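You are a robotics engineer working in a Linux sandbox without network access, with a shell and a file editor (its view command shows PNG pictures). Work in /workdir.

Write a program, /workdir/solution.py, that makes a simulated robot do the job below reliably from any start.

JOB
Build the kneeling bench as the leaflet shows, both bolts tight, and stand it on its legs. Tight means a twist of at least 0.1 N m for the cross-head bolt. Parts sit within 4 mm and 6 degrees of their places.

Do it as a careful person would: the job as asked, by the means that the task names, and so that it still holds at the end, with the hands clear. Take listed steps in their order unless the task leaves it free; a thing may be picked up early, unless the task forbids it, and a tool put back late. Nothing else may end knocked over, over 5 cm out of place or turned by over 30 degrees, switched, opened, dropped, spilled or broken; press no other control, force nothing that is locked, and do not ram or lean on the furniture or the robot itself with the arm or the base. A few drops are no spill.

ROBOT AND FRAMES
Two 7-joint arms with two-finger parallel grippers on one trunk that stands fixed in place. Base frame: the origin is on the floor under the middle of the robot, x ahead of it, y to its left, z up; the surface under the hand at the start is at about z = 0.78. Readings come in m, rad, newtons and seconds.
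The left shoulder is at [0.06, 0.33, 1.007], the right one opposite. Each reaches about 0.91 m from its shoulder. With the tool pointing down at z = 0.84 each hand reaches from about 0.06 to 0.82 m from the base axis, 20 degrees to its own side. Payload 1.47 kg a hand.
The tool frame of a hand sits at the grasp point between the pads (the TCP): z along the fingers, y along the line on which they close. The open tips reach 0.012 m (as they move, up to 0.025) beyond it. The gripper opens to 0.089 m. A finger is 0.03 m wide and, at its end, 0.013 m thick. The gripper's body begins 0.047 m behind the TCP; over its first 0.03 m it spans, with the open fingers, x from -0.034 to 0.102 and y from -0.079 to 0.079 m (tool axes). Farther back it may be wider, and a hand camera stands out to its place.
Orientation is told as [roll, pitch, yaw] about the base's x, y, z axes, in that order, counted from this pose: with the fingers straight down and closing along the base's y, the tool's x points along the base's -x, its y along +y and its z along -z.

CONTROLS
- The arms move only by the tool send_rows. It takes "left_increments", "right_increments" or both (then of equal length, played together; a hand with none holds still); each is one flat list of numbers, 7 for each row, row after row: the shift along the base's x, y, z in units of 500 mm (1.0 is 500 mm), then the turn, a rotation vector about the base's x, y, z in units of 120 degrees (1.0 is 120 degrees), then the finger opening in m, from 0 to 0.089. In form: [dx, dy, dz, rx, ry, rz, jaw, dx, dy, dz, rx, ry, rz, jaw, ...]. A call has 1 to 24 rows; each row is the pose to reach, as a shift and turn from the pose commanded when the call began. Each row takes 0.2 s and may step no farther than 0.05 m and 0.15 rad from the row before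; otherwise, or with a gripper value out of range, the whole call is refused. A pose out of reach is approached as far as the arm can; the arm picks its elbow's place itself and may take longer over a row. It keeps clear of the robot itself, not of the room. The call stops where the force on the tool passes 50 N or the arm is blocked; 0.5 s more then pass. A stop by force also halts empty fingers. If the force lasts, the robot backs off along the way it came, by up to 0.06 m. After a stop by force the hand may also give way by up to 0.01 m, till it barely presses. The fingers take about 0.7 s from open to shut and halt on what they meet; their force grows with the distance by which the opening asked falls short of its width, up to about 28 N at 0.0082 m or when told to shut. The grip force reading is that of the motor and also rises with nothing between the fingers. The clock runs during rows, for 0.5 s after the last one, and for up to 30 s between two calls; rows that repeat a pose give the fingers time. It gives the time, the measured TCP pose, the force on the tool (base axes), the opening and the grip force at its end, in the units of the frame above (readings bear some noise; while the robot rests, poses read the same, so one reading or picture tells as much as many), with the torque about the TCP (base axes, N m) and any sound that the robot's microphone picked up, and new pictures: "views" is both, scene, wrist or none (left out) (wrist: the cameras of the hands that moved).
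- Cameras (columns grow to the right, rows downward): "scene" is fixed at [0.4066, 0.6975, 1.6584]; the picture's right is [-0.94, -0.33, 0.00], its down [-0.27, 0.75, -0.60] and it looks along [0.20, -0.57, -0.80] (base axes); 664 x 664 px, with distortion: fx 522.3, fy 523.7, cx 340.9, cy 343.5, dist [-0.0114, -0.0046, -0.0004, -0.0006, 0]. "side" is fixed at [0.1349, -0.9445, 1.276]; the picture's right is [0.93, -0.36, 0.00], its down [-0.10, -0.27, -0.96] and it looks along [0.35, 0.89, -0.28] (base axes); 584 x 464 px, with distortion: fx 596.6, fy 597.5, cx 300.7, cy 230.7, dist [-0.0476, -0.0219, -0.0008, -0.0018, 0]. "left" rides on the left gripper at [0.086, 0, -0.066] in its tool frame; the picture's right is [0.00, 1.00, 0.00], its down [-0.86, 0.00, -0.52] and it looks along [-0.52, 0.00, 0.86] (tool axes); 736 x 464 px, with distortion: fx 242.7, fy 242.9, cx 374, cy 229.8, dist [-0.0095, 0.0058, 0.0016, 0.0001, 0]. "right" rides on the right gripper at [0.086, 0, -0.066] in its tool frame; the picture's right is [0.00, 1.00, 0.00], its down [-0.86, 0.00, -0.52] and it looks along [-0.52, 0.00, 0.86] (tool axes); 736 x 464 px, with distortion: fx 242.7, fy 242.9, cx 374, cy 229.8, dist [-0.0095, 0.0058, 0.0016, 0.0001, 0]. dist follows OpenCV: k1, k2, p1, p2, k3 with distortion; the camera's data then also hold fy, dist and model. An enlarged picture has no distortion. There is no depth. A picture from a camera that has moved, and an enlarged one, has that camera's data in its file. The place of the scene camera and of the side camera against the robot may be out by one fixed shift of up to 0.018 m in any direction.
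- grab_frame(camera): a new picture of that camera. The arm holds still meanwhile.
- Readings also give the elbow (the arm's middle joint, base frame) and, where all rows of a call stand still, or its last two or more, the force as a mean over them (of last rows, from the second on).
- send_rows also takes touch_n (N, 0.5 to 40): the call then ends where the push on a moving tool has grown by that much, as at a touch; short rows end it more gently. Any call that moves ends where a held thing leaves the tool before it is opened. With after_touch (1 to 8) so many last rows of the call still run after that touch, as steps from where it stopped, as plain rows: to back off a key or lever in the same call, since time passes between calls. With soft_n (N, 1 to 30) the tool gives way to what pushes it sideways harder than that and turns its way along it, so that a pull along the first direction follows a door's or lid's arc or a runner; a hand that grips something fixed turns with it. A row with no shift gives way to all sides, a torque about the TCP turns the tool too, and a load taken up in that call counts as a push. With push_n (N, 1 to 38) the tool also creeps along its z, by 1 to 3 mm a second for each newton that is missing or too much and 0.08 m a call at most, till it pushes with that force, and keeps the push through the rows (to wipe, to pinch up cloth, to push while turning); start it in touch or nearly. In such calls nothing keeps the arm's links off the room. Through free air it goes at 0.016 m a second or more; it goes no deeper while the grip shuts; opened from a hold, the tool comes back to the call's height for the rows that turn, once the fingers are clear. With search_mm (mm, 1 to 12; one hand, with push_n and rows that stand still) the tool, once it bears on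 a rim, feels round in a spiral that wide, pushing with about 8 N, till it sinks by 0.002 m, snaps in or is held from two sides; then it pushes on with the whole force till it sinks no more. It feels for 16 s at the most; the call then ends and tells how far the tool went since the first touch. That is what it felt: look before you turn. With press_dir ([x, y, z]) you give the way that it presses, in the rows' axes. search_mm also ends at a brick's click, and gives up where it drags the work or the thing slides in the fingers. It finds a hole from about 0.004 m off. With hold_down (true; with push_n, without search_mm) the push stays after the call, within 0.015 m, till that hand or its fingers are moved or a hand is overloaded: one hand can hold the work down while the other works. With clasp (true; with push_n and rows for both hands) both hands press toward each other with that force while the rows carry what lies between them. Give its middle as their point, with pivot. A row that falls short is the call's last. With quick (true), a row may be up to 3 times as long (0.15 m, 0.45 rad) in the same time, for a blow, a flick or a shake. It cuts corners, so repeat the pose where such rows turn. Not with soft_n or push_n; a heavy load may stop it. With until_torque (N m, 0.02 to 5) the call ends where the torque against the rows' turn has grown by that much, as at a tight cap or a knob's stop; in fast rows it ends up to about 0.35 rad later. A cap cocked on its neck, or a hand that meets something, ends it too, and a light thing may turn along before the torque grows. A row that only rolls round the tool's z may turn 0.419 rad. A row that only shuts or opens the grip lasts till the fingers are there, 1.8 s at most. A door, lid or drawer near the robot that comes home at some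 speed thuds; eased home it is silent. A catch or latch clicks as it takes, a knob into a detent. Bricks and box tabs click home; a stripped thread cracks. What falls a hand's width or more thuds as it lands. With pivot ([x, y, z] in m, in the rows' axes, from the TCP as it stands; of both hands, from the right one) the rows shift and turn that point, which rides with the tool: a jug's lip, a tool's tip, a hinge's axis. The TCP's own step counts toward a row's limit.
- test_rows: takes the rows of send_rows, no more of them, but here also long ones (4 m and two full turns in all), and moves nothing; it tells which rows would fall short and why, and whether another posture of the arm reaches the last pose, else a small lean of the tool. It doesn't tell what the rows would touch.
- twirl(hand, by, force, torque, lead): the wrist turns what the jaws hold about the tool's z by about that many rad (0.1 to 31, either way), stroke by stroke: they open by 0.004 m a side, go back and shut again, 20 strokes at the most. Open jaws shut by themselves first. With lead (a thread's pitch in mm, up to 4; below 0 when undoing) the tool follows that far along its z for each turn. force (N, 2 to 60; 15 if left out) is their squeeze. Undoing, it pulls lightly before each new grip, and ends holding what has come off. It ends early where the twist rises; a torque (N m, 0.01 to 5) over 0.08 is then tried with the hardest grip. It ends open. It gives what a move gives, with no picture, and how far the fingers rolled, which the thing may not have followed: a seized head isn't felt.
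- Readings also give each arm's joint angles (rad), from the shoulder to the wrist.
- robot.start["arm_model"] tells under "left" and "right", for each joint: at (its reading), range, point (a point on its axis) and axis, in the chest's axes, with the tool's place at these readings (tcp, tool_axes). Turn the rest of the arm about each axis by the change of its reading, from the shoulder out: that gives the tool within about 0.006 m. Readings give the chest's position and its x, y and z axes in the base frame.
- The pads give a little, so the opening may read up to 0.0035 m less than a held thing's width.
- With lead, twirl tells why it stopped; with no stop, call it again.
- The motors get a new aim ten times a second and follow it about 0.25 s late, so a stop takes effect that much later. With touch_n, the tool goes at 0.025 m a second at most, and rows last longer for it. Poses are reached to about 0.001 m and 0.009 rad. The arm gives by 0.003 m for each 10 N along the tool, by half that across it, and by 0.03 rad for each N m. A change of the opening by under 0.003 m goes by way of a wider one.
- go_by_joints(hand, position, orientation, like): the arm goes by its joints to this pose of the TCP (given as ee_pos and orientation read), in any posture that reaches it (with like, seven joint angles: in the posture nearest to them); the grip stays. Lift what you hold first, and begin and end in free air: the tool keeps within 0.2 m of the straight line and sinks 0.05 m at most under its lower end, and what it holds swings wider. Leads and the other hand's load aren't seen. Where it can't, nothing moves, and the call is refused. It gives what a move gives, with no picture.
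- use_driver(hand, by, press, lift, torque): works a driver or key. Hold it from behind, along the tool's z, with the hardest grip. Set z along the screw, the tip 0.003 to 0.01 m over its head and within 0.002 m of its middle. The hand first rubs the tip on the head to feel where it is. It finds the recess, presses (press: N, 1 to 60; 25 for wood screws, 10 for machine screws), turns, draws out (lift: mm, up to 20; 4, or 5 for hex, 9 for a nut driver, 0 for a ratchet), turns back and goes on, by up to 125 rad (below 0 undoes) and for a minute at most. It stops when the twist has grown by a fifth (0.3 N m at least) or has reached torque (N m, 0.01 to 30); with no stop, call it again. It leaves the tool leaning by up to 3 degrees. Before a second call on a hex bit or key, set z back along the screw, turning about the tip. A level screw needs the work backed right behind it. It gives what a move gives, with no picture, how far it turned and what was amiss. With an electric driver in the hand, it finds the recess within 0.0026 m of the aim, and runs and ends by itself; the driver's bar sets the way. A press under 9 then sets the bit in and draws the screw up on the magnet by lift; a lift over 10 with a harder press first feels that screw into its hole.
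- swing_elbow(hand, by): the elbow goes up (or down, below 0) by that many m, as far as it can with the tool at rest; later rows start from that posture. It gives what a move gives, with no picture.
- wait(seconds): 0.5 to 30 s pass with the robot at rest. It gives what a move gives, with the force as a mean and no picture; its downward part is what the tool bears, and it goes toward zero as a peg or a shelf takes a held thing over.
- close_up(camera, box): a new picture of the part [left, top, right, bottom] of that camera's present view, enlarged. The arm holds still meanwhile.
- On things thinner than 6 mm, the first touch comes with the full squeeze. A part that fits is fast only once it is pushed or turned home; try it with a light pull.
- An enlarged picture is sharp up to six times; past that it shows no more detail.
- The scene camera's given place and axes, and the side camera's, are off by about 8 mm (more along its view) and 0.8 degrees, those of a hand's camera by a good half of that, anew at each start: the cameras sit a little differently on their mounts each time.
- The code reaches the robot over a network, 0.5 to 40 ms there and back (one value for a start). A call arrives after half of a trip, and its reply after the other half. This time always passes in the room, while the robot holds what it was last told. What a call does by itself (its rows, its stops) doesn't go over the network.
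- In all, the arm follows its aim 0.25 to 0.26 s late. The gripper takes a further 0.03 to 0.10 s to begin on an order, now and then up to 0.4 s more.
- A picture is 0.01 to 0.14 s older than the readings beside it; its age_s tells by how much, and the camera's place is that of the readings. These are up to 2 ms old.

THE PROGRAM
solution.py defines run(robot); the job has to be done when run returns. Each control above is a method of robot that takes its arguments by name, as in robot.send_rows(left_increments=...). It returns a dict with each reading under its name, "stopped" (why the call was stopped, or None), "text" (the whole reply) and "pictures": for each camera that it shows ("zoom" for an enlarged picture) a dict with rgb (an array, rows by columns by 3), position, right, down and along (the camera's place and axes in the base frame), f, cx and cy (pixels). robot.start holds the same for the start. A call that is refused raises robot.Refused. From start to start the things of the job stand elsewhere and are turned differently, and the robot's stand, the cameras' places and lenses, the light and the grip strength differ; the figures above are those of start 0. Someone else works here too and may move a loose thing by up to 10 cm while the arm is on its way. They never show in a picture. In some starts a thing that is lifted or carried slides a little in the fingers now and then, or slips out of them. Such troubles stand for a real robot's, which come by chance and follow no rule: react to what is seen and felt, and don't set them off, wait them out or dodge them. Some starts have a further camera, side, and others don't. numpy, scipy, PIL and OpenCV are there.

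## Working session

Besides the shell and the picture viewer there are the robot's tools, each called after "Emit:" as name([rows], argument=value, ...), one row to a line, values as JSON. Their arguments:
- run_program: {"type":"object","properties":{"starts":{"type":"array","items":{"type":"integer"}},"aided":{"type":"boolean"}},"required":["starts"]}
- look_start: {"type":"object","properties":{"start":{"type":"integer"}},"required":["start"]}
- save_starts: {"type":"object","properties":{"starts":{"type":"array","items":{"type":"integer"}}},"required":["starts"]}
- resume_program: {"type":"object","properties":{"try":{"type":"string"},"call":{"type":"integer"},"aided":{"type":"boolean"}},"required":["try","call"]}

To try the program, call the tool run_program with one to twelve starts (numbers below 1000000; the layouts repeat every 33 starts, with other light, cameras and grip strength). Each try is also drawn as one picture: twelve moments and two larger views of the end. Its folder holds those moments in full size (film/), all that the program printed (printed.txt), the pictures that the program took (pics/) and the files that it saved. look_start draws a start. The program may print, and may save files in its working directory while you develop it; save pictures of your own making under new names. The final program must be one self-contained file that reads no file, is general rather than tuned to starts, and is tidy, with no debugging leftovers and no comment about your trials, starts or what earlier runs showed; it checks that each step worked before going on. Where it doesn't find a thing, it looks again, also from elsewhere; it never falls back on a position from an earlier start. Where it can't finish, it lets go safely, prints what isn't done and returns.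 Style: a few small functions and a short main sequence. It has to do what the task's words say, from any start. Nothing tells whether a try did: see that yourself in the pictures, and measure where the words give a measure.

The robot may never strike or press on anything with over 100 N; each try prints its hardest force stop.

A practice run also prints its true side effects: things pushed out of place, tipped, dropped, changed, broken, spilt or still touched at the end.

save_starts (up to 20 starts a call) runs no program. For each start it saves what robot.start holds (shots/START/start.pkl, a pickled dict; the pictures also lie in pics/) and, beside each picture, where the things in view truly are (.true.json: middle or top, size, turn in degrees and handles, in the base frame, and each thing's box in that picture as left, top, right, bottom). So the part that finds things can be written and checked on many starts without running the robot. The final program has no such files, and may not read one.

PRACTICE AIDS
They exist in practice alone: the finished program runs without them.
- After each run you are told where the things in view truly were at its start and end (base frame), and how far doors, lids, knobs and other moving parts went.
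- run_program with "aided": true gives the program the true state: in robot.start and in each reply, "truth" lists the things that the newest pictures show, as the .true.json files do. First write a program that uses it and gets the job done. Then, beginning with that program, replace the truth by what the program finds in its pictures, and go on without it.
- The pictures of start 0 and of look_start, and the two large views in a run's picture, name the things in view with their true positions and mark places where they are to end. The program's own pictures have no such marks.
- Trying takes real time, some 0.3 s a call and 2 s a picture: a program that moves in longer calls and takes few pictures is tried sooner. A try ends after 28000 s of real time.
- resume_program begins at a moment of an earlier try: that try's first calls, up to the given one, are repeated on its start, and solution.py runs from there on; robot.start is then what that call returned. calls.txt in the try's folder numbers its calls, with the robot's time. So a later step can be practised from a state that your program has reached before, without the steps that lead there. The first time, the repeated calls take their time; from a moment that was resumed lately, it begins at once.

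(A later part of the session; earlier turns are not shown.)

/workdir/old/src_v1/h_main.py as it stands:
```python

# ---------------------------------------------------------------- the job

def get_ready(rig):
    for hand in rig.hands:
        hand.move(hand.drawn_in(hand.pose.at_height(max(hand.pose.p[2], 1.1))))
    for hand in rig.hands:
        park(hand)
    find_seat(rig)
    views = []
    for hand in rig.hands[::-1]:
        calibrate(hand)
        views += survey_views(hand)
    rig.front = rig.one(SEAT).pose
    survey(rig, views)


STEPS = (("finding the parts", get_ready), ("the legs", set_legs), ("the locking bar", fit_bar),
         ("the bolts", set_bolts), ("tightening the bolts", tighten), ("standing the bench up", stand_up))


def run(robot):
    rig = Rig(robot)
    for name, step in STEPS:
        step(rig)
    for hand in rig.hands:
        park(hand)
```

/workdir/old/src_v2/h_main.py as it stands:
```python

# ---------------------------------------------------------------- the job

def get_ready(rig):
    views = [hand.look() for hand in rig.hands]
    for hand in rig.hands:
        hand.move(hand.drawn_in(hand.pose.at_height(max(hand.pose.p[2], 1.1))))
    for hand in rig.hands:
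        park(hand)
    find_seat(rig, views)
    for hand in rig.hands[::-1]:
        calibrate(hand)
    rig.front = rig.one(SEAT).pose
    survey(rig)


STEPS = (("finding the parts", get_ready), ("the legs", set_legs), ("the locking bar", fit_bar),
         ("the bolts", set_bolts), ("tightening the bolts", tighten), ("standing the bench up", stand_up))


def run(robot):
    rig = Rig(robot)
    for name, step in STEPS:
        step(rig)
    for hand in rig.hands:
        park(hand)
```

```bash
cd /workdir; cat src/f_sight.py src/h_main.py
```

```text
# ---------------------------------------------------------------- finding things

def disc(radius, step, inner=0.0):
    n = int(radius / step) + 2
    r = np.hypot(*np.mgrid[-n:n + 1, -n:n + 1]) * step
    weights = np.clip((radius - r) / step + 0.5, 0, 1) * (np.clip((r - inner) / step + 0.5, 0, 1) if inner else 1)
    return (weights / weights.sum()).astype(np.float32)


def peak(score):
    """The place of a map's greatest value, to a fraction of a cell, from the map's middle."""
    i, j = np.unravel_index(np.argmax(score[1:-1, 1:-1]), np.array(score.shape) - 2)
    fine = [0.5 * (a - c) / min(a - 2 * b + c, -1e-9) for a, b, c in (score[i:i + 3, j + 1], score[i + 1, j:j + 3])]
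    return np.array([i, j]) + 1 + np.clip(fine, -1, 1) - (np.array(score.shape) - 1) / 2, score[i + 1, j + 1]


def find_insert(view, near, reach):
    """A brass ring round a dark hole, within reach of a point; gives the point and the match."""
    step = 0.0002
    patch = np.nan_to_num(view.sample(view.rgb.astype(np.float32), grid(flat(near), reach + 0.011, step)))
    light = np.log(patch.sum(2) + 30)
    yellow = (patch[..., 1] - patch[..., 2]) / (patch[..., 0] + 20)
    mean = lambda image, outer, inner=0.0: cv2.filter2D(image, -1, disc(outer, step, inner))
    ring = mean(yellow, 0.0064, 0.0048) - mean(yellow, 0.0080, 0.0064)
    dark = mean(light, 0.0062, 0.0042) - mean(light, 0.0027)
    offset, match = peak(ring * np.clip(dark, 0, 0.6) / 0.6)
    return near + [*(offset * step), 0], match


def look_down(rig, point):
    """A wide and an enlarged picture of the table round a point, by the free hand on that side."""
    hand = min(rig.hands, key=lambda hand: length(point - hand.shoulder) + bool(hand.held))
    tool = tool_down(at_height(point, 1.15), heading(point - hand.shoulder), 0.54)
    tool = hand.drawn_in(tool + -0.04 * at_height(tool.x, 0), 0.03)
    if strain(hand, [tool], hand.jaw, hand.obstacles(hand)) < np.inf:
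        travel(hand, tool)
    return [hand.look(), hand.look(at_height(point, TABLE) + 0.04 * unit(at_height(hand.pose.x, 0)), 0.2)]


def find(rig, views, part, rests, area, half):
    """Search an area for a part, with more pictures from other places for as long as it does not show."""
    for spot in ((0, 0), (0.5, 0.3), (-0.5, 0.3), (0.4, -0.4), (-0.4, -0.4), None):
        if search(rig, views, part, rests, area, half):
            return
        if spot:
            views += look_down(rig, area @ [*np.multiply(spot, half), 0])
    raise Trouble(f"the {part.kind.name} is not to be seen")


def see_inserts(hand, reach):
    """The view, the place on the seat and the point in the room of each insert that the hand sees."""
    seat, seen = hand.rig.seat, []
    for insert in INSERTS:
        view = hand.look(seat.pose @ insert, 0.025)
        point, match = find_insert(view, seat.pose @ insert, reach)
        blockers = np.concatenate([part.boxes for part in hand.rig.parts if part is not seat])
        if match > 0.03 and view.shows(point + 0.008 * np.array([X, -X, Y, -Y]), blockers).all():
            seen.append((view, insert, point))
    return seen


def calibrate(hand):
    """Find how the hand's camera sits on its mount, and the seat, from several views of the two inserts."""
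    seat, seen = hand.rig.seat, []

    def errors(x):
        pose = flat([x[6], x[7], SEAT_TOP + x[9]], x[8])
        for view, _, _ in seen:
            view.adjust(x[:6])
        misses = [1000 * (view.pixels(pose @ insert) - pixel) / view.f for view, insert, pixel in seen]
        return np.r_[np.ravel(misses), 1500 * x[9], 100 * x[:3], 70 * x[3:6]]

    for along, height, yaw in ((0.15, 0.27, 0), (-0.15, 0.27, 0), (0, 0.25, -1.3 * hand.sign),
                               (0, 0.05, -1.35), (0, 0.05, 1.35)):
        pose = tool_down(seat.pose @ [along * hand.sign, 0, height], heading(-seat.pose.y) + yaw)
        if height < 0.1 and strain(hand, [pose], OPEN, hand.rig.boxes()) == np.inf:
            continue
        travel(hand, hand.drawn_in(pose))
        seen += [(view, insert, view.pixels(point)) for view, insert, point in see_inserts(hand, 0.015)]
        if len(seen) < 2:
            raise Trouble("the seat's inserts are not to be seen")
        start = np.r_[hand.fix, seat.pose.p[:2], heading(seat.pose.x), 0]
        result = least_squares(errors, start, x_scale=0.001, loss="soft_l1", f_scale=2.0)
        hand.fix = result.x[:6]
        seat.put(flat([*result.x[6:8], SEAT_TOP], result.x[8]))


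def find_seat(rig):
    views = [hand.look() for hand in rig.hands]
    for hand in rig.hands:
        hand.move(hand.drawn_in(hand.pose.at_height(max(hand.pose.p[2], 1.1))))
    for hand in rig.hands:
        park(hand)
    seat = Part(SEAT, flat(UP * SEAT_TOP, np.pi / 2))
    find(rig, views, seat, [seat.pose], flat([0.42, 0, 0], np.pi / 2), (0.45, 0.25))
    rig.parts.append(seat)
    for hand in rig.hands[::-1]:
        calibrate(hand)
    rig.front = seat.pose


def survey(rig):
    """Find all the other things, which stand behind and beside the seat."""
    spots = ((0.38, 0.0), (0.28, -0.2), (0.14, -0.2), (0.03, -0.12), (-0.16, -0.15))
    views = [view for spot in spots for view in look_down(rig, rig.front @ [*spot, 0])]
    for kind, height in ((MAT, TABLE), (DRIVER, DRIVER_TIP), (HAND_DRIVER, DRIVER_TIP), (LEG, LEG_FOOT), (LEG, LEG_FOOT),
                         (BAR, TABLE + 0.009), (BOLT, TABLE + 0.039), (BOLT, TABLE + 0.039)):
        part = Part(kind, flat(UP * height))
        find(rig, views, part, [part.pose], rig.front @ Pose([0.1, -0.2, 0]), (0.45, 0.32))
        rig.parts.append(part)
    left, right = sorted((leg.pose.p for leg in rig.all(LEG)), key=lambda point: -point @ rig.front.x)
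    driver, manual = rig.one(DRIVER), rig.one(HAND_DRIVER).pose.p
    rig.parts += [Part(HOLDER, flat(at_height(left + 0.06 * unit(right - left), TABLE), heading(right - left))),
                  Part(TOOL_BLOCK, flat(at_height((driver.pose.p + manual) / 2, TABLE), heading(manual - driver.pose.p))),
                  Part(BIT, driver.pose)]
    rig.one(BIT).put(driver.pose, driver)
    rig.driver_home = driver.pose


# ---------------------------------------------------------------- keeping track of things

SURE = 0.62


def belongs(rig, part):
    """Whether a part is where the leaflet puts it on the seat; for the bar, at least through one leg."""
    local = rig.seat.pose.inv @ part.pose
    if part.kind is LEG:
        foot = np.array([LEG.lead, np.negative(LEG.lead)])
        return any(length(local @ foot - foot - slot).max() < 0.007 for slot in SLOTS) and local.z[2] > 0.98
    if part.kind is BAR and abs(local.x[0]) > 0.98:
        to_legs = (SLOTS[:, 0] - local.p[0]) / local.x[0]
        return any(abs(far) < 0.175 and length((local @ (far * X) - UP * MORTISE)[1:]) < 0.009 for far in to_legs)
    return part.kind is BOLT and length(local.p - INSERTS - UP * 0.035).min() < 0.007 and local.z[2] > 0.95


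def locate(rig, part, views=()):
    """Find a part that has left its place, however it has come to rest nearby."""
    part.lost, area = True, flat(part.middle, heading(rig.front.x))
    views = [*views, *(view for side in (0.07, -0.07) for view in look_down(rig, area @ (side * X)))]
    rests = [flat(yaw=heading(part.pose.x)) @ rest for rest in part.kind.rests]
    find(rig, views, part, [part.pose] + rests, area, 0.2)
    if part.kind is not SEAT:
        revise(rig, views, part, level_motions(0.003, 0.003 / part.size), all_motions(0.015, 0.02 / part.size), part.middle)
    part.put(part.pose, rig.seat if belongs(rig, part) else None)
    part.lost = False


def sight(hand, part):
    """Check the place of a part from above its grip."""
    views = [hand.look(), hand.look(corners_of(part.boxes), 0.02)]
    spin = 0 if part.kind is BOLT and part.pose.z[2] > 0.9 else min(0.2, 0.014 / part.size)
    if refit(hand.rig, views, part, level_motions(0.012, spin), 10) < SURE:
        locate(hand.rig, part, views)


def sight_held(hand):
    """See whether the held part has slid or turned between the pads."""
    part, tool = hand.held, hand.pose
    (across, down, pitch), before, pads = part.kind.slip, part.pose, tool @ (0.012 * UP)
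    views = [hand.look(), hand.look(before @ [part.kind.lead, np.multiply(part.kind.lead, (1, -1, 1))], 0.04)]
    play = np.r_[shifts(tool.y * 0.002), turns(tool.x * 0.015, tool.z * 0.015)]
    slips = np.r_[shifts(unit(cross(tool.y, before.z)) * across, before.z * down), turns(tool.y * pitch)]
    if abs(tool.y @ before.z) > 0.5:
        slips = np.r_[shifts(tool.x * across, tool.z * across), turns(tool.y * pitch)]
    match, slid = revise(hand.rig, views, part, play, np.r_[slips, play / 3], pads)
    motion = part.pose @ before.inv if slid else Pose()
    shift, swing = motion @ pads - pads, turn_vector(motion.R) @ tool.y
    part.put(before.turned(tool.y * swing, pads) + (shift - (shift @ tool.y) * tool.y), hand)
    if match < 0.5:
        part.lost = True
        raise Trouble(f"the {part.kind.name} has turned in the fingers")


def sight_seat(hand, views, trusted=0.0):
    """Check the seat's place by its outline, and note it by its inserts where they show it off by more than a little."""
    rig, seat = hand.rig, hand.rig.seat
    before = seat.pose
    motion, match = fit(rig, views, [seat] + rig.fitted(LEG), level_motions(0.01, 0.05), seat.middle, 10)
    if match < SURE:
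        return locate(rig, seat, views)
    seat.put(motion @ before)
    seen = see_inserts(hand, 0.008)
    if len(seen) == 2:
        seat.put(flat(seat.pose.p, heading(seen[1][2] - seen[0][2])))
    if seen:
        _, insert, point = min(seen, key=lambda sighting: length(sighting[2] - hand.pose.p))
        seat.put(seat.pose + (point - seat.pose @ insert))
    if seat.pose.near(before, trusted if seen else 3 * trusted):
        seat.put(before)


def inspect(hand, kind):
    """Look the work over from above: where the seat is, and whether the parts of a kind sit as they should."""
    rig, seat = hand.rig, hand.rig.seat
    for _ in range(3):
        before = seat.pose
        travel(hand, hand.drawn_in(tool_down(before @ [0.02 * hand.sign, 0.03, 0.27], heading(-before.y), 0.25)))
        views = [hand.look(), hand.look(before @ (INSERTS + UP * 0.03), 0.03)]
        sight_seat(hand, views)
        if seat.pose.near(before, 0.012):
            break
    for part in rig.fitted(kind):
        before, (along, across, _) = part.pose, np.maximum(0.08 * part.kind.boxes[0][1:].sum(0), 0.003)
        fine = np.r_[shifts(before.x * along, before.y * across), turns(UP * 0.02)]
        if kind is BOLT:
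            match = refit(rig, views, part, fine)
        else:
            match, _ = revise(rig, views, part, fine, all_motions(0.015, 0.015 / part.size), part.middle)
        if match < SURE:
            locate(rig, part, views)
        elif not belongs(rig, part):
            part.put(part.pose)
        elif kind is LEG:
            part.put(before, seat)


def sight_bolt(hand, bolt):
    """Three pictures from side to side give a bolt head's place, and show the driver's bit against a changing ground."""
    rig, driver, tool, views = hand.rig, hand.held, hand.pose, []
    for side in (-0.035, 0.035, 0):
        hand.move(tool + side * tool.y)
        views.append(hand.look(driver.pose.p, 0.05))
    before = bolt.pose
    if refit(rig, views, bolt, shifts(X * 0.006, Y * 0.006, UP * 0.007), 11) < SURE:
        bolt.put(before, rig.seat)
        raise Trouble("a bolt's head is not to be seen")
    views[-1].colours = np.median([view.colours for view in views], axis=0)
    motion, match = fit(rig, views[-1:], rig.all(BIT), turns(tool.y * 0.045, tool.x * 0.02), tool.p, toned=True)
    if match > 0.2:
        driver.put(motion @ driver.pose, hand)


# ---------------------------------------------------------------- the job

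def get_ready(rig):
    if rig.driver_home is None:
        del rig.parts[1:]
        find_seat(rig)
        survey(rig)


def back_away(hand, keep=True):
    """Get a hand clear of the work; a part that it cannot keep is set down, and is then to be looked for."""
    rig, part = hand.rig, hand.held
    gripped = part and hand.opening > 0.004
    if gripped and keep and not part.lost and part.kind is not SEAT and not (part.kind is BAR and belongs(rig, part)):
        hand.shift(0.015 * UP - (0.02 * part.pose.x if part.kind is BAR else 0), 0.025, touch_n=10)
        return
    if part:
        if gripped:
            hand.shift(-UP * 0.12, 0.025, touch_n=3)
        part.put(part.pose)
        part.lost = True
    if part or hand.pose.p[2] < TRAVEL:
        hand.grip(max(hand.jaw, hand.wide))
        hand.move(hand.drawn_in(hand.pose @ Pose(-0.06 * UP), 0.005), 0.025, touch_n=10)


def recover(rig):
    """After a mishap: get the hands clear, and see anew where things are."""
    for hand in rig.hands:
        back_away(hand)
    if rig.driver_home is None:
        return
    for part in rig.parts:
        if part.lost:
            locate(rig, part)
    holding = [hand.held.kind for hand in rig.hands if hand.held]
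    if rig.seat.pose.z[2] > 0.5 and holding in ([], [BAR]):
        hand = min(rig.hands, key=lambda hand: length(rig.seat.middle - hand.shoulder) + bool(hand.held))
        inspect(hand, next((kind for kind in (BOLT, BAR) if rig.fitted(kind)), LEG))


def finish(rig):
    for hand in rig.hands:
        back_away(hand, keep=False)
    for hand in rig.hands:
        park(hand)


STEPS = (("finding the parts", get_ready), ("setting the legs", set_legs), ("fitting the locking bar", fit_bar),
         ("putting the bolts in", set_bolts), ("tightening the bolts", tighten), ("standing the bench up", stand_up))


def run(robot):
    rig, done = Rig(robot), 0
    for attempt in range(10):
        try:
            if attempt:
                recover(rig)
            for done, (_, step) in enumerate(STEPS):
                step(rig)
            print("The bench is built, its bolts are tight and it stands on its legs.")
            break
        except (Trouble, robot.Refused) as trouble:
            print(f"Trouble with {STEPS[done][0]}: {trouble}")
    else:
        print("Not done:", ", ".join(name for name, _ in STEPS[done:]))
    try:
        finish(rig)
    except (Trouble, robot.Refused) as trouble:
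        print(f"The hands are not back at rest: {trouble}")
```

```bash
cd /workdir; cat src/g_steps.py
```

```text
# ---------------------------------------------------------------- picking up and putting in

def way_up(tool):
    """The direction nearest to straight up in which open fingers slide along what lies between them."""
    return unit(UP - tool.y[2] * tool.y)


def approach(rig, part, plan_for, rise):
    """Bring the best hand over a part, looking again until the part is where it was thought to be."""
    for _ in range(5):
        plan = plan_for()
        if plan.hand is None:
            raise Trouble(f"no hand can get at the {part.kind.name}")
        if plan.hand is part.carrier:
            return plan
        expected, tool = plan.ways[0][0], plan.ways[0][0] @ plan.grip.pose
        part.put(expected, part.carrier)
        plan.hand.jaw = plan.grip.jaw
        travel(plan.hand, tool + way_up(tool) * rise)
        above = plan.hand.pose
        if not part.fitted:
            sight(plan.hand, part)
        if part.pose.near(expected, 0.008) and plan.hand.pose.near(above, 0.002):
            return plan
    raise Trouble(f"the {part.kind.name} does not stay in its place")


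def close_on(hand, part, grip):
    """Go down to a grip and shut the fingers, which centre the part between them."""
    goal, hand.wide = part.pose @ grip.pose, grip.jaw
    up = way_up(goal)
    hand.settle(goal + up * (up @ (hand.pose.p - goal.p)))
    if hand.move(goal + up * 0.002, 0.025, touch_n=6):
        raise Trouble(f"the fingers met something above the {part.kind.name}")
    hand.settle(goal)
    hand.grip(0)
    if not -0.004 < hand.opening - grip.width < 0.003:
        raise Trouble(f"the fingers did not close on the {part.kind.name}")
    error = goal.p - hand.pose.p
    part.put(hand.pose @ grip.pose.inv + (error - (error @ goal.y) * goal.y), hand)


def pick(rig, part, plan_for, rise, lift):
    plan = approach(rig, part, plan_for, rise)
    if not part.carrier:
        close_on(plan.hand, part, plan.grip)
        plan.hand.shift(UP * lift, 0.05)
    sight_held(plan.hand)
    return plan


def bring(hand, place):
    """Carry the held part to a place in the seat's frame, and check both its hold and the seat once more there."""
    seat = hand.rig.seat
    for _ in range(4):
        travel(hand, seat.pose @ place @ hand.held.local.inv)
        sight_seat(hand, [hand.look()], 0.0015)
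        sight_held(hand)
        if hand.held.pose.near(seat.pose @ place, 0.015):
            return
    raise Trouble("the seat does not stay in its place")


def insert(hand, goal, way, depth, force, offsets):
    """Feel the held part into an opening that begins so deep before a goal; on the rim, try a little aside."""
    part, lead = hand.held, hand.held.kind.lead
    to_go = lambda: (goal @ lead - part.pose @ lead) @ way
    if hand.move((goal + -way * (depth + 0.003)) @ part.local.inv, 0.025, part.pose @ lead, touch_n=2 * force):
        raise Trouble(f"the {part.kind.name} met something early")
    for offset in offsets:
        before = goal + (offset - way * (depth + 0.003))
        hand.settle(before @ part.local.inv, before @ lead)
        hand.shift(way * (to_go() - depth + 0.0075), 0.015, touch_n=force)
        if to_go() < depth - 0.0045:
            hand.shift(way * (to_go() + 0.001), 0.025, touch_n=1.5 * force)
            if to_go() < max(0.004, 0.15 * depth):
                return
        hand.shift(way * (to_go() - depth - 0.003))
    raise Trouble(f"the {part.kind.name} does not go in")


def let_go(hand, pose, carrier, retreat):
    """Open the fingers on a part that now rests in a pose, and draw them away."""
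    part = hand.held
    hand.grip(hand.wide)
    part.put(pose, carrier)
    hand.shift(retreat)


def relay(rig, part, grips, spots, plan_from):
    """Set a part down on the seat, at the spot from which it can best be taken anew."""
    seat = rig.seat
    plan_to = lambda spot: choose(rig, part, grips, 0.06, upright_ways(part, seat.pose @ spot, 0.05))

    def cost(spot):
        total = crowding(rig, part, seat.pose @ spot + UP * 0.012)
        for plan in (plan_to, lambda spot: plan_from(seat.pose @ spot)):
            total += plan(spot).cost if total < np.inf else 0
        return total

    spot = min(spots, key=cost)
    plan = pick(rig, part, lambda: plan_to(spot), 0.06, 0.03)
    hand, spot = plan.hand, seat.pose.inv @ plan.ways[1][0]
    bring(hand, spot + UP * 0.025)
    hand.move((seat.pose @ spot + -UP * 0.006) @ part.local.inv, 0.025, touch_n=3)
    let_go(hand, seat.pose @ spot, None, -0.05 * hand.pose.z)


def around(a, b, count):
    """Offsets in steps of two vectors, nearest first."""
    steps = sorted(itertools.product(range(-3, 4), repeat=2), key=lambda step: np.hypot(step[0], 1.1 * step[1]))
    return [i * a + j * b for i, j in steps[:1] + steps[:count]]


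def moves(rig, kind, places, plan_for):
    """Parts of a kind with their places on the seat, one pair after the other until all are fitted."""
    for _ in range(6):
        parts = [part for part in rig.all(kind) if not part.fitted]
        free = [place for place in places if all(length(place - part.local.p) > 0.03 for part in rig.fitted(kind))]
        if not parts:
            return
        cost = {(i, j): min(plan_for(part, place).cost, 1e3) for i, part in enumerate(parts) for j, place in enumerate(free)}
        pairs = min((list(enumerate(order)) for order in itertools.permutations(range(len(free)), len(parts))),
                    key=lambda pairs: sum(map(cost.get, pairs)))
        i, j = min(pairs, key=lambda pair: (not parts[pair[0]].carrier, parts[pair[0]].pose.z[2] > 0.9, cost[pair]))
        yield parts[i], free[j]
    raise Trouble(f"a {kind.name} does not stay in its place")


# ---------------------------------------------------------------- the legs

def corner_grip(side, yaw, lean):
    """A slanting grip over one of the leg's top corners, which also suits a leg that stands on its side."""
    tool = tool_down((0, 0.065 * side, 0.165 - 0.009 * side), yaw, -side * np.sign(yaw) * lean)
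    return Grip(tool + 0.03 * tool.z, 8 * lean ** 2, 0.018, 0.04)


ACROSS = (np.pi / 2, -np.pi / 2)
LEG_GRIPS = ([pinch(UP * depth, yaw, lean, 0.018, 0.04) for yaw in ACROSS
              for depth, lean in ((0.117, 0), (0.12, 0.15), (0.124, 0.3), (0.12, -0.15), (0.124, -0.3), (0.13, 0.45))]
             + [corner_grip(side, yaw, lean) for side in (-1, 1) for yaw in ACROSS for lean in (0.65, 0.8, 0.95)])
MORTISE_GRIPS = [pinch(-0.005 * UP, yaw, way * np.pi / 4, 0.022, 0.029, -way * FINGER_HALF,
                       Pose(0.011 * UP, turn(Y * face))) for face in ACROSS for yaw in ACROSS for way in (-1, 1)]


def lower_leg(hand, goal):
    """Feel one corner of the tipped leg into its slot, draw it to the slot's end and let the other corner follow."""
    leg, tip = hand.held, goal.x * 0.08
    tipped = (goal + (0.005 * UP - 0.003 * goal.y)).turned(-tip, goal @ LEG.lead)
    insert(hand, tipped, -UP, 0.007, 3.5, [k * 0.0006 * goal.x for k in (0, 1, -1, 0, 2, -2, 3, -3)])
    hand.shift(0.004 * goal.y, 0.015, touch_n=2.5)
    corner = leg.pose @ LEG.lead
    if not hand.move(leg.pose.turned(tip, corner) @ leg.local.inv, 0.025, corner, touch_n=3.5):
        hand.shift(UP * (goal.p[2] - leg.pose.p[2]), 0.015, touch_n=3.5)
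    hand.grip(0.025)


def set_legs(rig):
    """Both legs go into their slots with the tall edge away from the robot; one that lies flat is first set on edge."""
    seat = rig.seat
    plan_for = lambda leg, slot, source=None: choose(rig, leg, LEG_GRIPS, 0.075,
                                                     upright_ways(leg, seat.pose @ Pose(slot), 0.075), source=source)
    on_edge = [flat([x, 0, 0.065], yaw) @ Pose(R=turn(X * side)) @ Pose(-0.08 * UP)
               for x in (-0.05, 0.05) for yaw in np.arange(8) * np.pi / 4 for side in ACROSS]
    for leg, slot in moves(rig, LEG, SLOTS, plan_for):
        if plan_for(leg, slot).hand is None:
            relay(rig, leg, MORTISE_GRIPS, on_edge, lambda source: plan_for(leg, slot, source))
        hand = pick(rig, leg, lambda: plan_for(leg, slot), 0.075, 0.031).hand
        bring(hand, Pose(slot + UP * 0.032))
        lower_leg(hand, seat.pose @ Pose(slot))
        let_go(hand, seat.pose @ Pose(slot), seat, UP * 0.075)
        inspect(hand, LEG)


# ---------------------------------------------------------------- the locking bar

# Places of the bar's middle along the seat: its nose meets the first leg, the first push ends, it meets the second.
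FIRST_LEG, THROUGH, SECOND_LEG = -0.352, -0.135, -0.032


def bar_grips(offsets, sides, leans):
    grips = [pinch(np.array([offset, 0, -0.0055]), side, lean, 0.036, 0.052)
             for offset in offsets for side in sides for lean in leans]
    return [grip._replace(cost=grip.cost + 30 * abs(grip.pose.p[0] - offsets[0])) for grip in grips]


TAIL_GRIPS = bar_grips([-0.1], [np.pi], [-0.18])


def in_mortise(end, along):
    """The bar's pose on the seat with its middle so far along, coming from one end (-1 or 1)."""
    return flat([-end * along, 0, MORTISE], 0 if end < 0 else np.pi)


def bar_rests(end, along):
    """The bar's pose once it is let go: level, or with one end hanging down while it is not far in."""
    pose = in_mortise(end, along) + UP * (BAR_RESTS - MORTISE)
    droop = np.arctan2(BAR_RESTS - 0.009, THROUGH - FIRST_LEG - 2 * LEG_FACE) if along < SECOND_LEG else 0
    return pose.turned(pose.y * droop, np.array([end * (0.16 - LEG_FACE), 0, 0.01]))


def slide_bar(hand, end, along):
    goal = hand.rig.seat.pose @ in_mortise(end, along)
    if hand.shift(((goal.p - hand.held.pose.p) @ goal.x) * goal.x, 0.025, touch_n=3):
        raise Trouble("the locking bar jams")


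def thread_bar(hand, end, touching, along):
    """Feel the held bar's nose into the mortise that it is about to touch, and push it on."""
    entered = hand.rig.seat.pose @ in_mortise(end, touching + 0.014)
    insert(hand, entered, entered.x, 0.014, 2.5, around(0.002 * UP, 0.002 * entered.y, 13))
    slide_bar(hand, end, along)


def start_bar(rig):
    """Push the bar through the first leg; if no hand can do that at once, lay it across the seat first."""
    seat, bar = rig.seat, rig.one(BAR)

    def plan_for(source=None):
        lanes = [[seat.pose @ in_mortise(end, along) for along in (FIRST_LEG - 0.02, THROUGH)] for end in (-1, 1)]
        return choose(rig, bar, TAIL_GRIPS, 0.06, [lane for lane in lanes if crowding(rig, bar, lane[0]) < np.inf],
                      source=source)

    if plan_for().cost > (1e3 if bar.carrier else 8):
        relay(rig, bar, bar_grips((0, -0.04, -0.08), (0, np.pi), (0, 0.2, -0.2, 0.35)),
              [flat([0, y, 0.009], yaw) for y in (0.025, 0.045) for yaw in (0.85, 1.0, 1.15, np.pi / 2, -1.0)], plan_for)
    plan = pick(rig, bar, plan_for, 0.06, 0.025)
    hand, end = plan.hand, np.sign((seat.pose.inv @ plan.ways[1][0]).p[0])
    travel(hand, plan.ways[1][0] @ bar.local.inv)
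    sight_held(hand)
    thread_bar(hand, end, FIRST_LEG, THROUGH)
    let_go(hand, seat.pose @ bar_rests(end, THROUGH), seat, UP * 0.06)
    inspect(hand, BAR)


def draw_bar(rig):
    """One stroke that brings the threaded bar nearer to its place, by a grip between the legs where there is room."""
    seat, bar = rig.seat, rig.one(BAR)
    if bar.local.p[0] * bar.local.x[0] > 0.01:
        bar.put(bar.alike(bar.pose)[1], seat)
    end = -np.sign(bar.local.x[0])
    along = -end * bar.local.p[0]
    goal = min(0.0, along + 0.118)
    middle = -(along + goal) / 2
    grips = bar_grips([middle + 0.026], [np.pi], [0]) + bar_grips([middle - 0.026], [0], [0])
    if along < THROUGH - 0.04:
        goal, grips = THROUGH, TAIL_GRIPS
    plan = approach(rig, bar, lambda: choose(rig, bar, grips, 0.06, [[seat.pose @ in_mortise(end, goal)]]), 0.06)
    hand = plan.hand
    close_on(hand, bar, plan.grip)
    hand.settle(seat.pose @ in_mortise(end, along) @ bar.local.inv)
    if along < SECOND_LEG - 0.006:
        slide_bar(hand, end, min(goal, SECOND_LEG - 0.006))
    if along < SECOND_LEG < goal:
        thread_bar(hand, end, SECOND_LEG, goal)
    if goal > SECOND_LEG:
        hand.settle(seat.pose @ bar_rests(end, goal) @ bar.local.inv + UP * 0.0005)
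    let_go(hand, seat.pose @ bar_rests(end, goal), seat, UP * 0.06)
    inspect(hand, BAR)


def fit_bar(rig):
    """The bar goes through both legs until its holes lie over the inserts."""
    bar = rig.one(BAR)
    for _ in range(8):
        holes = np.sort(bar.local @ BAR_HOLES, axis=0) - INSERTS
        if rig.fitted(BOLT) or (bar.fitted and np.abs(holes[:, 0]).max() < 0.0012 and np.abs(holes[:, 1]).max() < 0.002):
            return
        (draw_bar if bar.fitted else start_bar)(rig)
    raise Trouble("the bar's holes do not come over the inserts")


# ---------------------------------------------------------------- the bolts

BOLT_GRIPS = [pinch(-0.0075 * UP, 0, lean, 0.011, 0.024, -0.018 * lean) for lean in (0, 0.15, 0.3, 0.45)]
DRIVER_GRIPS = [pinch(UP * depth, 0, lean, 0.042, 0.066) for depth, lean in ((0.1625, 0), (0.165, 0.12), (0.167, 0.24))]


def set_bolts(rig):
    """Both bolts go through the bar's holes onto the inserts."""
    seat = rig.seat
    holes = [at_height(hole, BOLT_LOOSE) for hole in rig.one(BAR).local @ BAR_HOLES]
    plan_for = lambda bolt, hole: choose(rig, bolt, BOLT_GRIPS, 0.05, upright_ways(bolt, seat.pose @ Pose(hole), 0.05))
    for bolt, hole in moves(rig, BOLT, holes, plan_for):
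        plan = pick(rig, bolt, lambda: plan_for(bolt, hole), 0.05, 0.03)
        hand, place = plan.hand, seat.pose.inv @ plan.ways[1][0]
        bring(hand, place + UP * 0.04)
        insert(hand, seat.pose @ place, -UP, 0.0295, 2.5, around(0.0008 * X, 0.0008 * Y, 13))
        let_go(hand, seat.pose @ place, seat, UP * 0.05)
        inspect(hand, BOLT)


def lean_on(hand):
    """Press the driver down, which runs its motor, until the bolt sinks no more and the clutch has slipped."""
    heights = [hand.pose.p[2]]
    while len(heights) < 3 or (heights[-3] - heights[-1] > 0.0012 and len(heights) < 12):
        hand.follow([hand.pose] * 8, push_n=11, press_dir=list(-UP))
        heights.append(hand.pose.p[2])


def drive(hand, bolt):
    """Set the driver's tip in a bolt's head and drive it, until the head is seen to bear on the bar."""
    driver = hand.held
    sight_bolt(hand, bolt)
    for count, offset in enumerate(around(0.002 * unit(at_height(hand.pose.x, 0)), 0.0018 * hand.pose.y, 5)):
        above = flat(bolt.pose.p + offset + UP * 0.008, heading(driver.pose.x))
        if not hand.move(above @ driver.local.inv, 0.025, driver.pose.p, touch_n=4):
            hand.settle(above @ driver.local.inv, above.p)
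            hand.shift(-UP * 0.02, 0.02, touch_n=3)
            lean_on(hand)
        hand.shift(UP * 0.035, 0.04)
        sight_held(hand)
        sight_bolt(hand, bolt)
        if bolt.local.p[2] < BOLT_TIGHT + (0.0025 if count else 0.0012):
            return
    raise Trouble("a bolt does not draw tight")


def put_driver_back(rig):
    driver = rig.one(DRIVER)
    plan = pick(rig, driver, lambda: choose(rig, driver, DRIVER_GRIPS, 0.06, upright_ways(driver, rig.driver_home, 0.09)),
                0.06, 0.04)
    hand, home = plan.hand, plan.ways[1][0]
    travel(hand, (home + UP * 0.09) @ driver.local.inv)
    sight_held(hand)
    insert(hand, home, -UP, 0.064, 3.5, around(0.002 * X, 0.002 * Y, 13))
    let_go(hand, home, None, UP * 0.075)
    sight(hand, driver)


def tighten(rig):
    """The electric driver draws both bolts tight and goes back into its block."""
    driver = rig.one(DRIVER)
    over = lambda bolt: upright_ways(bolt, flat(bolt.pose.p), 0.03)
    at_home = lambda: not driver.carrier and length(driver.middle - rig.driver_home @ DRIVER_BOX[0]) < 0.015
    if not driver.carrier and not at_home():
        put_driver_back(rig)
    loose = [bolt for bolt in rig.all(BOLT) if bolt not in rig.tight]
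    loose.sort(key=lambda bolt: -length(bolt.pose.p - rig.driver_home.p))
    while loose:
        plan = pick(rig, driver, lambda: choose(rig, driver, DRIVER_GRIPS, 0.085, *map(over, loose)), 0.075, 0.085)
        bring(plan.hand, rig.seat.pose.inv @ plan.ways[1][0] + UP * 0.03)
        drive(plan.hand, loose[0])
        rig.tight.append(loose.pop(0))
    if not at_home():
        put_driver_back(rig)
    if not at_home():
        raise Trouble("the driver does not stand in its block")


# ---------------------------------------------------------------- turning the bench over

BAR_ROLL_GRIPS = [pinch(UP * 0.0035, yaw, lean, 0.036, 0.058) for yaw in (0, np.pi) for lean in (0, 0.2, -0.2)]
EDGE_ROLL_GRIPS = [pinch(-UP * depth, yaw, lean, 0.02, 0.042, frame=Pose([0, -0.08, -0.01], turn(X * np.pi / 2)))
                   ._replace(cost=3 * lean ** 2) for yaw in (0, np.pi)
                   for depth, lean in ((0.056, 0), (0.05, 0.25), (0.05, -0.25), (0.044, 0.5), (0.044, -0.5))]


def can_follow(hand, poses):
    sparse = [poses[round(k)] for k in np.linspace(0, len(poses) - 1, 24)]
    return "every row is in reach" in hand.rig.robot.test_rows(**hand.rows(sparse))["text"]


def roll_poses(seat, shift, yaw, start, end):
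    """The seat's poses from one angle to another, just clear of the table; the place shifts and turns early on."""
    base = seat.pose @ rolled(start).inv
    early = np.clip(np.linspace(0, 4, 29), 0, 1)
    angles = np.interp(np.arange(29), [4 * (length(shift) > 0), 28], [start, end])
    return [base @ flat(share * shift, share * yaw) @ rolled(angle, 0.007) for share, angle in zip(early, angles)]


def roll_options(rig, start, end, grips, back):
    """Ways to roll the bench from one angle to another that touch nothing: cost, hand, grip and where it goes."""
    bench, others = rig.riders(rig.seat), rig.boxes(rig.seat)[1:]
    for along, across, yaw in itertools.product((0, 0.04, -0.04, 0.07), (0, -0.02, -0.04, 0.02), (0, 0.15, -0.15)):
        shift = np.array([along, across, 0])
        poses = roll_poses(rig.seat, shift, yaw, start, end)[::4]
        free = gaps(np.concatenate([placed(bench, pose) for pose in poses[1:]]), others)
        if free.min() < 0.004:
            continue
        for hand, grip in itertools.product(rig.hands, grips):
            tool = [pose @ grip.pose for pose in poses]
            tool += [tool[0] + UP * 0.08, tool[-1] @ Pose(-UP * back)]
            reach = min(hand.spare_reach(pose) for pose in tool)
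            room = gaps(np.concatenate([hand.boxes(pose, 0.05) for pose in tool]), others)
            if reach > 0.005 and room.min() > 0.004:
                cost = grip.cost + (0.03 / reach) ** 2 + np.sum((0.01 / free) ** 2) + (hand.roll(tool[0]) / 2.3) ** 4
                yield cost + 12 * length(shift) + 100 * max(across, 0) + 5 * abs(yaw), hand, grip, shift, yaw


def way_out(hand, pose, back):
    """Poses that draw the open fingers back off the bench, and then up while they swing to point down."""
    free = pose @ Pose(-UP * back)
    return glide(pose, free, 0.05) + glide(free, hand.drawn_in(tool_down(at_height(free.p, TRAVEL), tool_yaw(free))), 0.12)


def plan_roll(rig, start, end, grips, back):
    """The best way to roll the bench that the arm can follow; its ways are the seat's pose and where the bench goes."""
    for hand in rig.hands:
        park(hand)
    for cost, hand, grip, shift, yaw in sorted(roll_options(rig, start, end, grips, back), key=first)[:80]:
        hand.jaw = grip.jaw
        tool = [pose @ grip.pose for pose in roll_poses(rig.seat, shift, yaw, start, end)]
        if can_follow(hand, route(hand, tool[0] + UP * 0.08) + tool + way_out(hand, tool[-1], back)):
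            return Plan(cost, hand, grip, [[rig.seat.pose], (shift, yaw)])
    raise Trouble("no hand can turn the bench")


def roll_bench(rig, start, end, short, grips, back):
    """Lift the bench a little, roll it from one resting angle almost to the next, set it down and look at it."""
    seat = rig.seat
    _, hand, grip, (_, (shift, yaw)) = approach(rig, seat, lambda: plan_roll(rig, start, end - short, grips, back), 0.08)
    path, rests = roll_poses(seat, shift, yaw, start, end - short), seat.pose @ rolled(start).inv @ flat(shift, yaw) @ rolled(end)
    close_on(hand, seat, grip)
    hand.settle(path[0] @ seat.local.inv)
    hand.follow([pose @ seat.local.inv for pose in path[1:]])
    hand.shift(-UP * 0.03, 0.02, touch_n=6)
    hand.grip(hand.wide)
    seat.put(rests)
    hand.follow(way_out(hand, hand.pose, back))
    views = look_down(rig, seat.middle)
    if refit(rig, views, seat, level_motions(0.025, 0.08), 11) < SURE:
        locate(rig, seat, views)


def stand_up(rig):
    """Two quarter turns toward the robot: by the bar onto its side, then by the seat's edge onto its legs."""
    for _ in range(5):
        if rig.seat.pose.z[2] > 0.5:
            roll_bench(rig, 0, ON_SIDE, 0.05, BAR_ROLL_GRIPS, 0.04)
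        elif rig.seat.pose.z[2] > -0.5:
            roll_bench(rig, ON_SIDE, STANDING, 0.015, EDGE_ROLL_GRIPS, 0.065)
        else:
            return
    raise Trouble("the bench does not stay on its legs")
```

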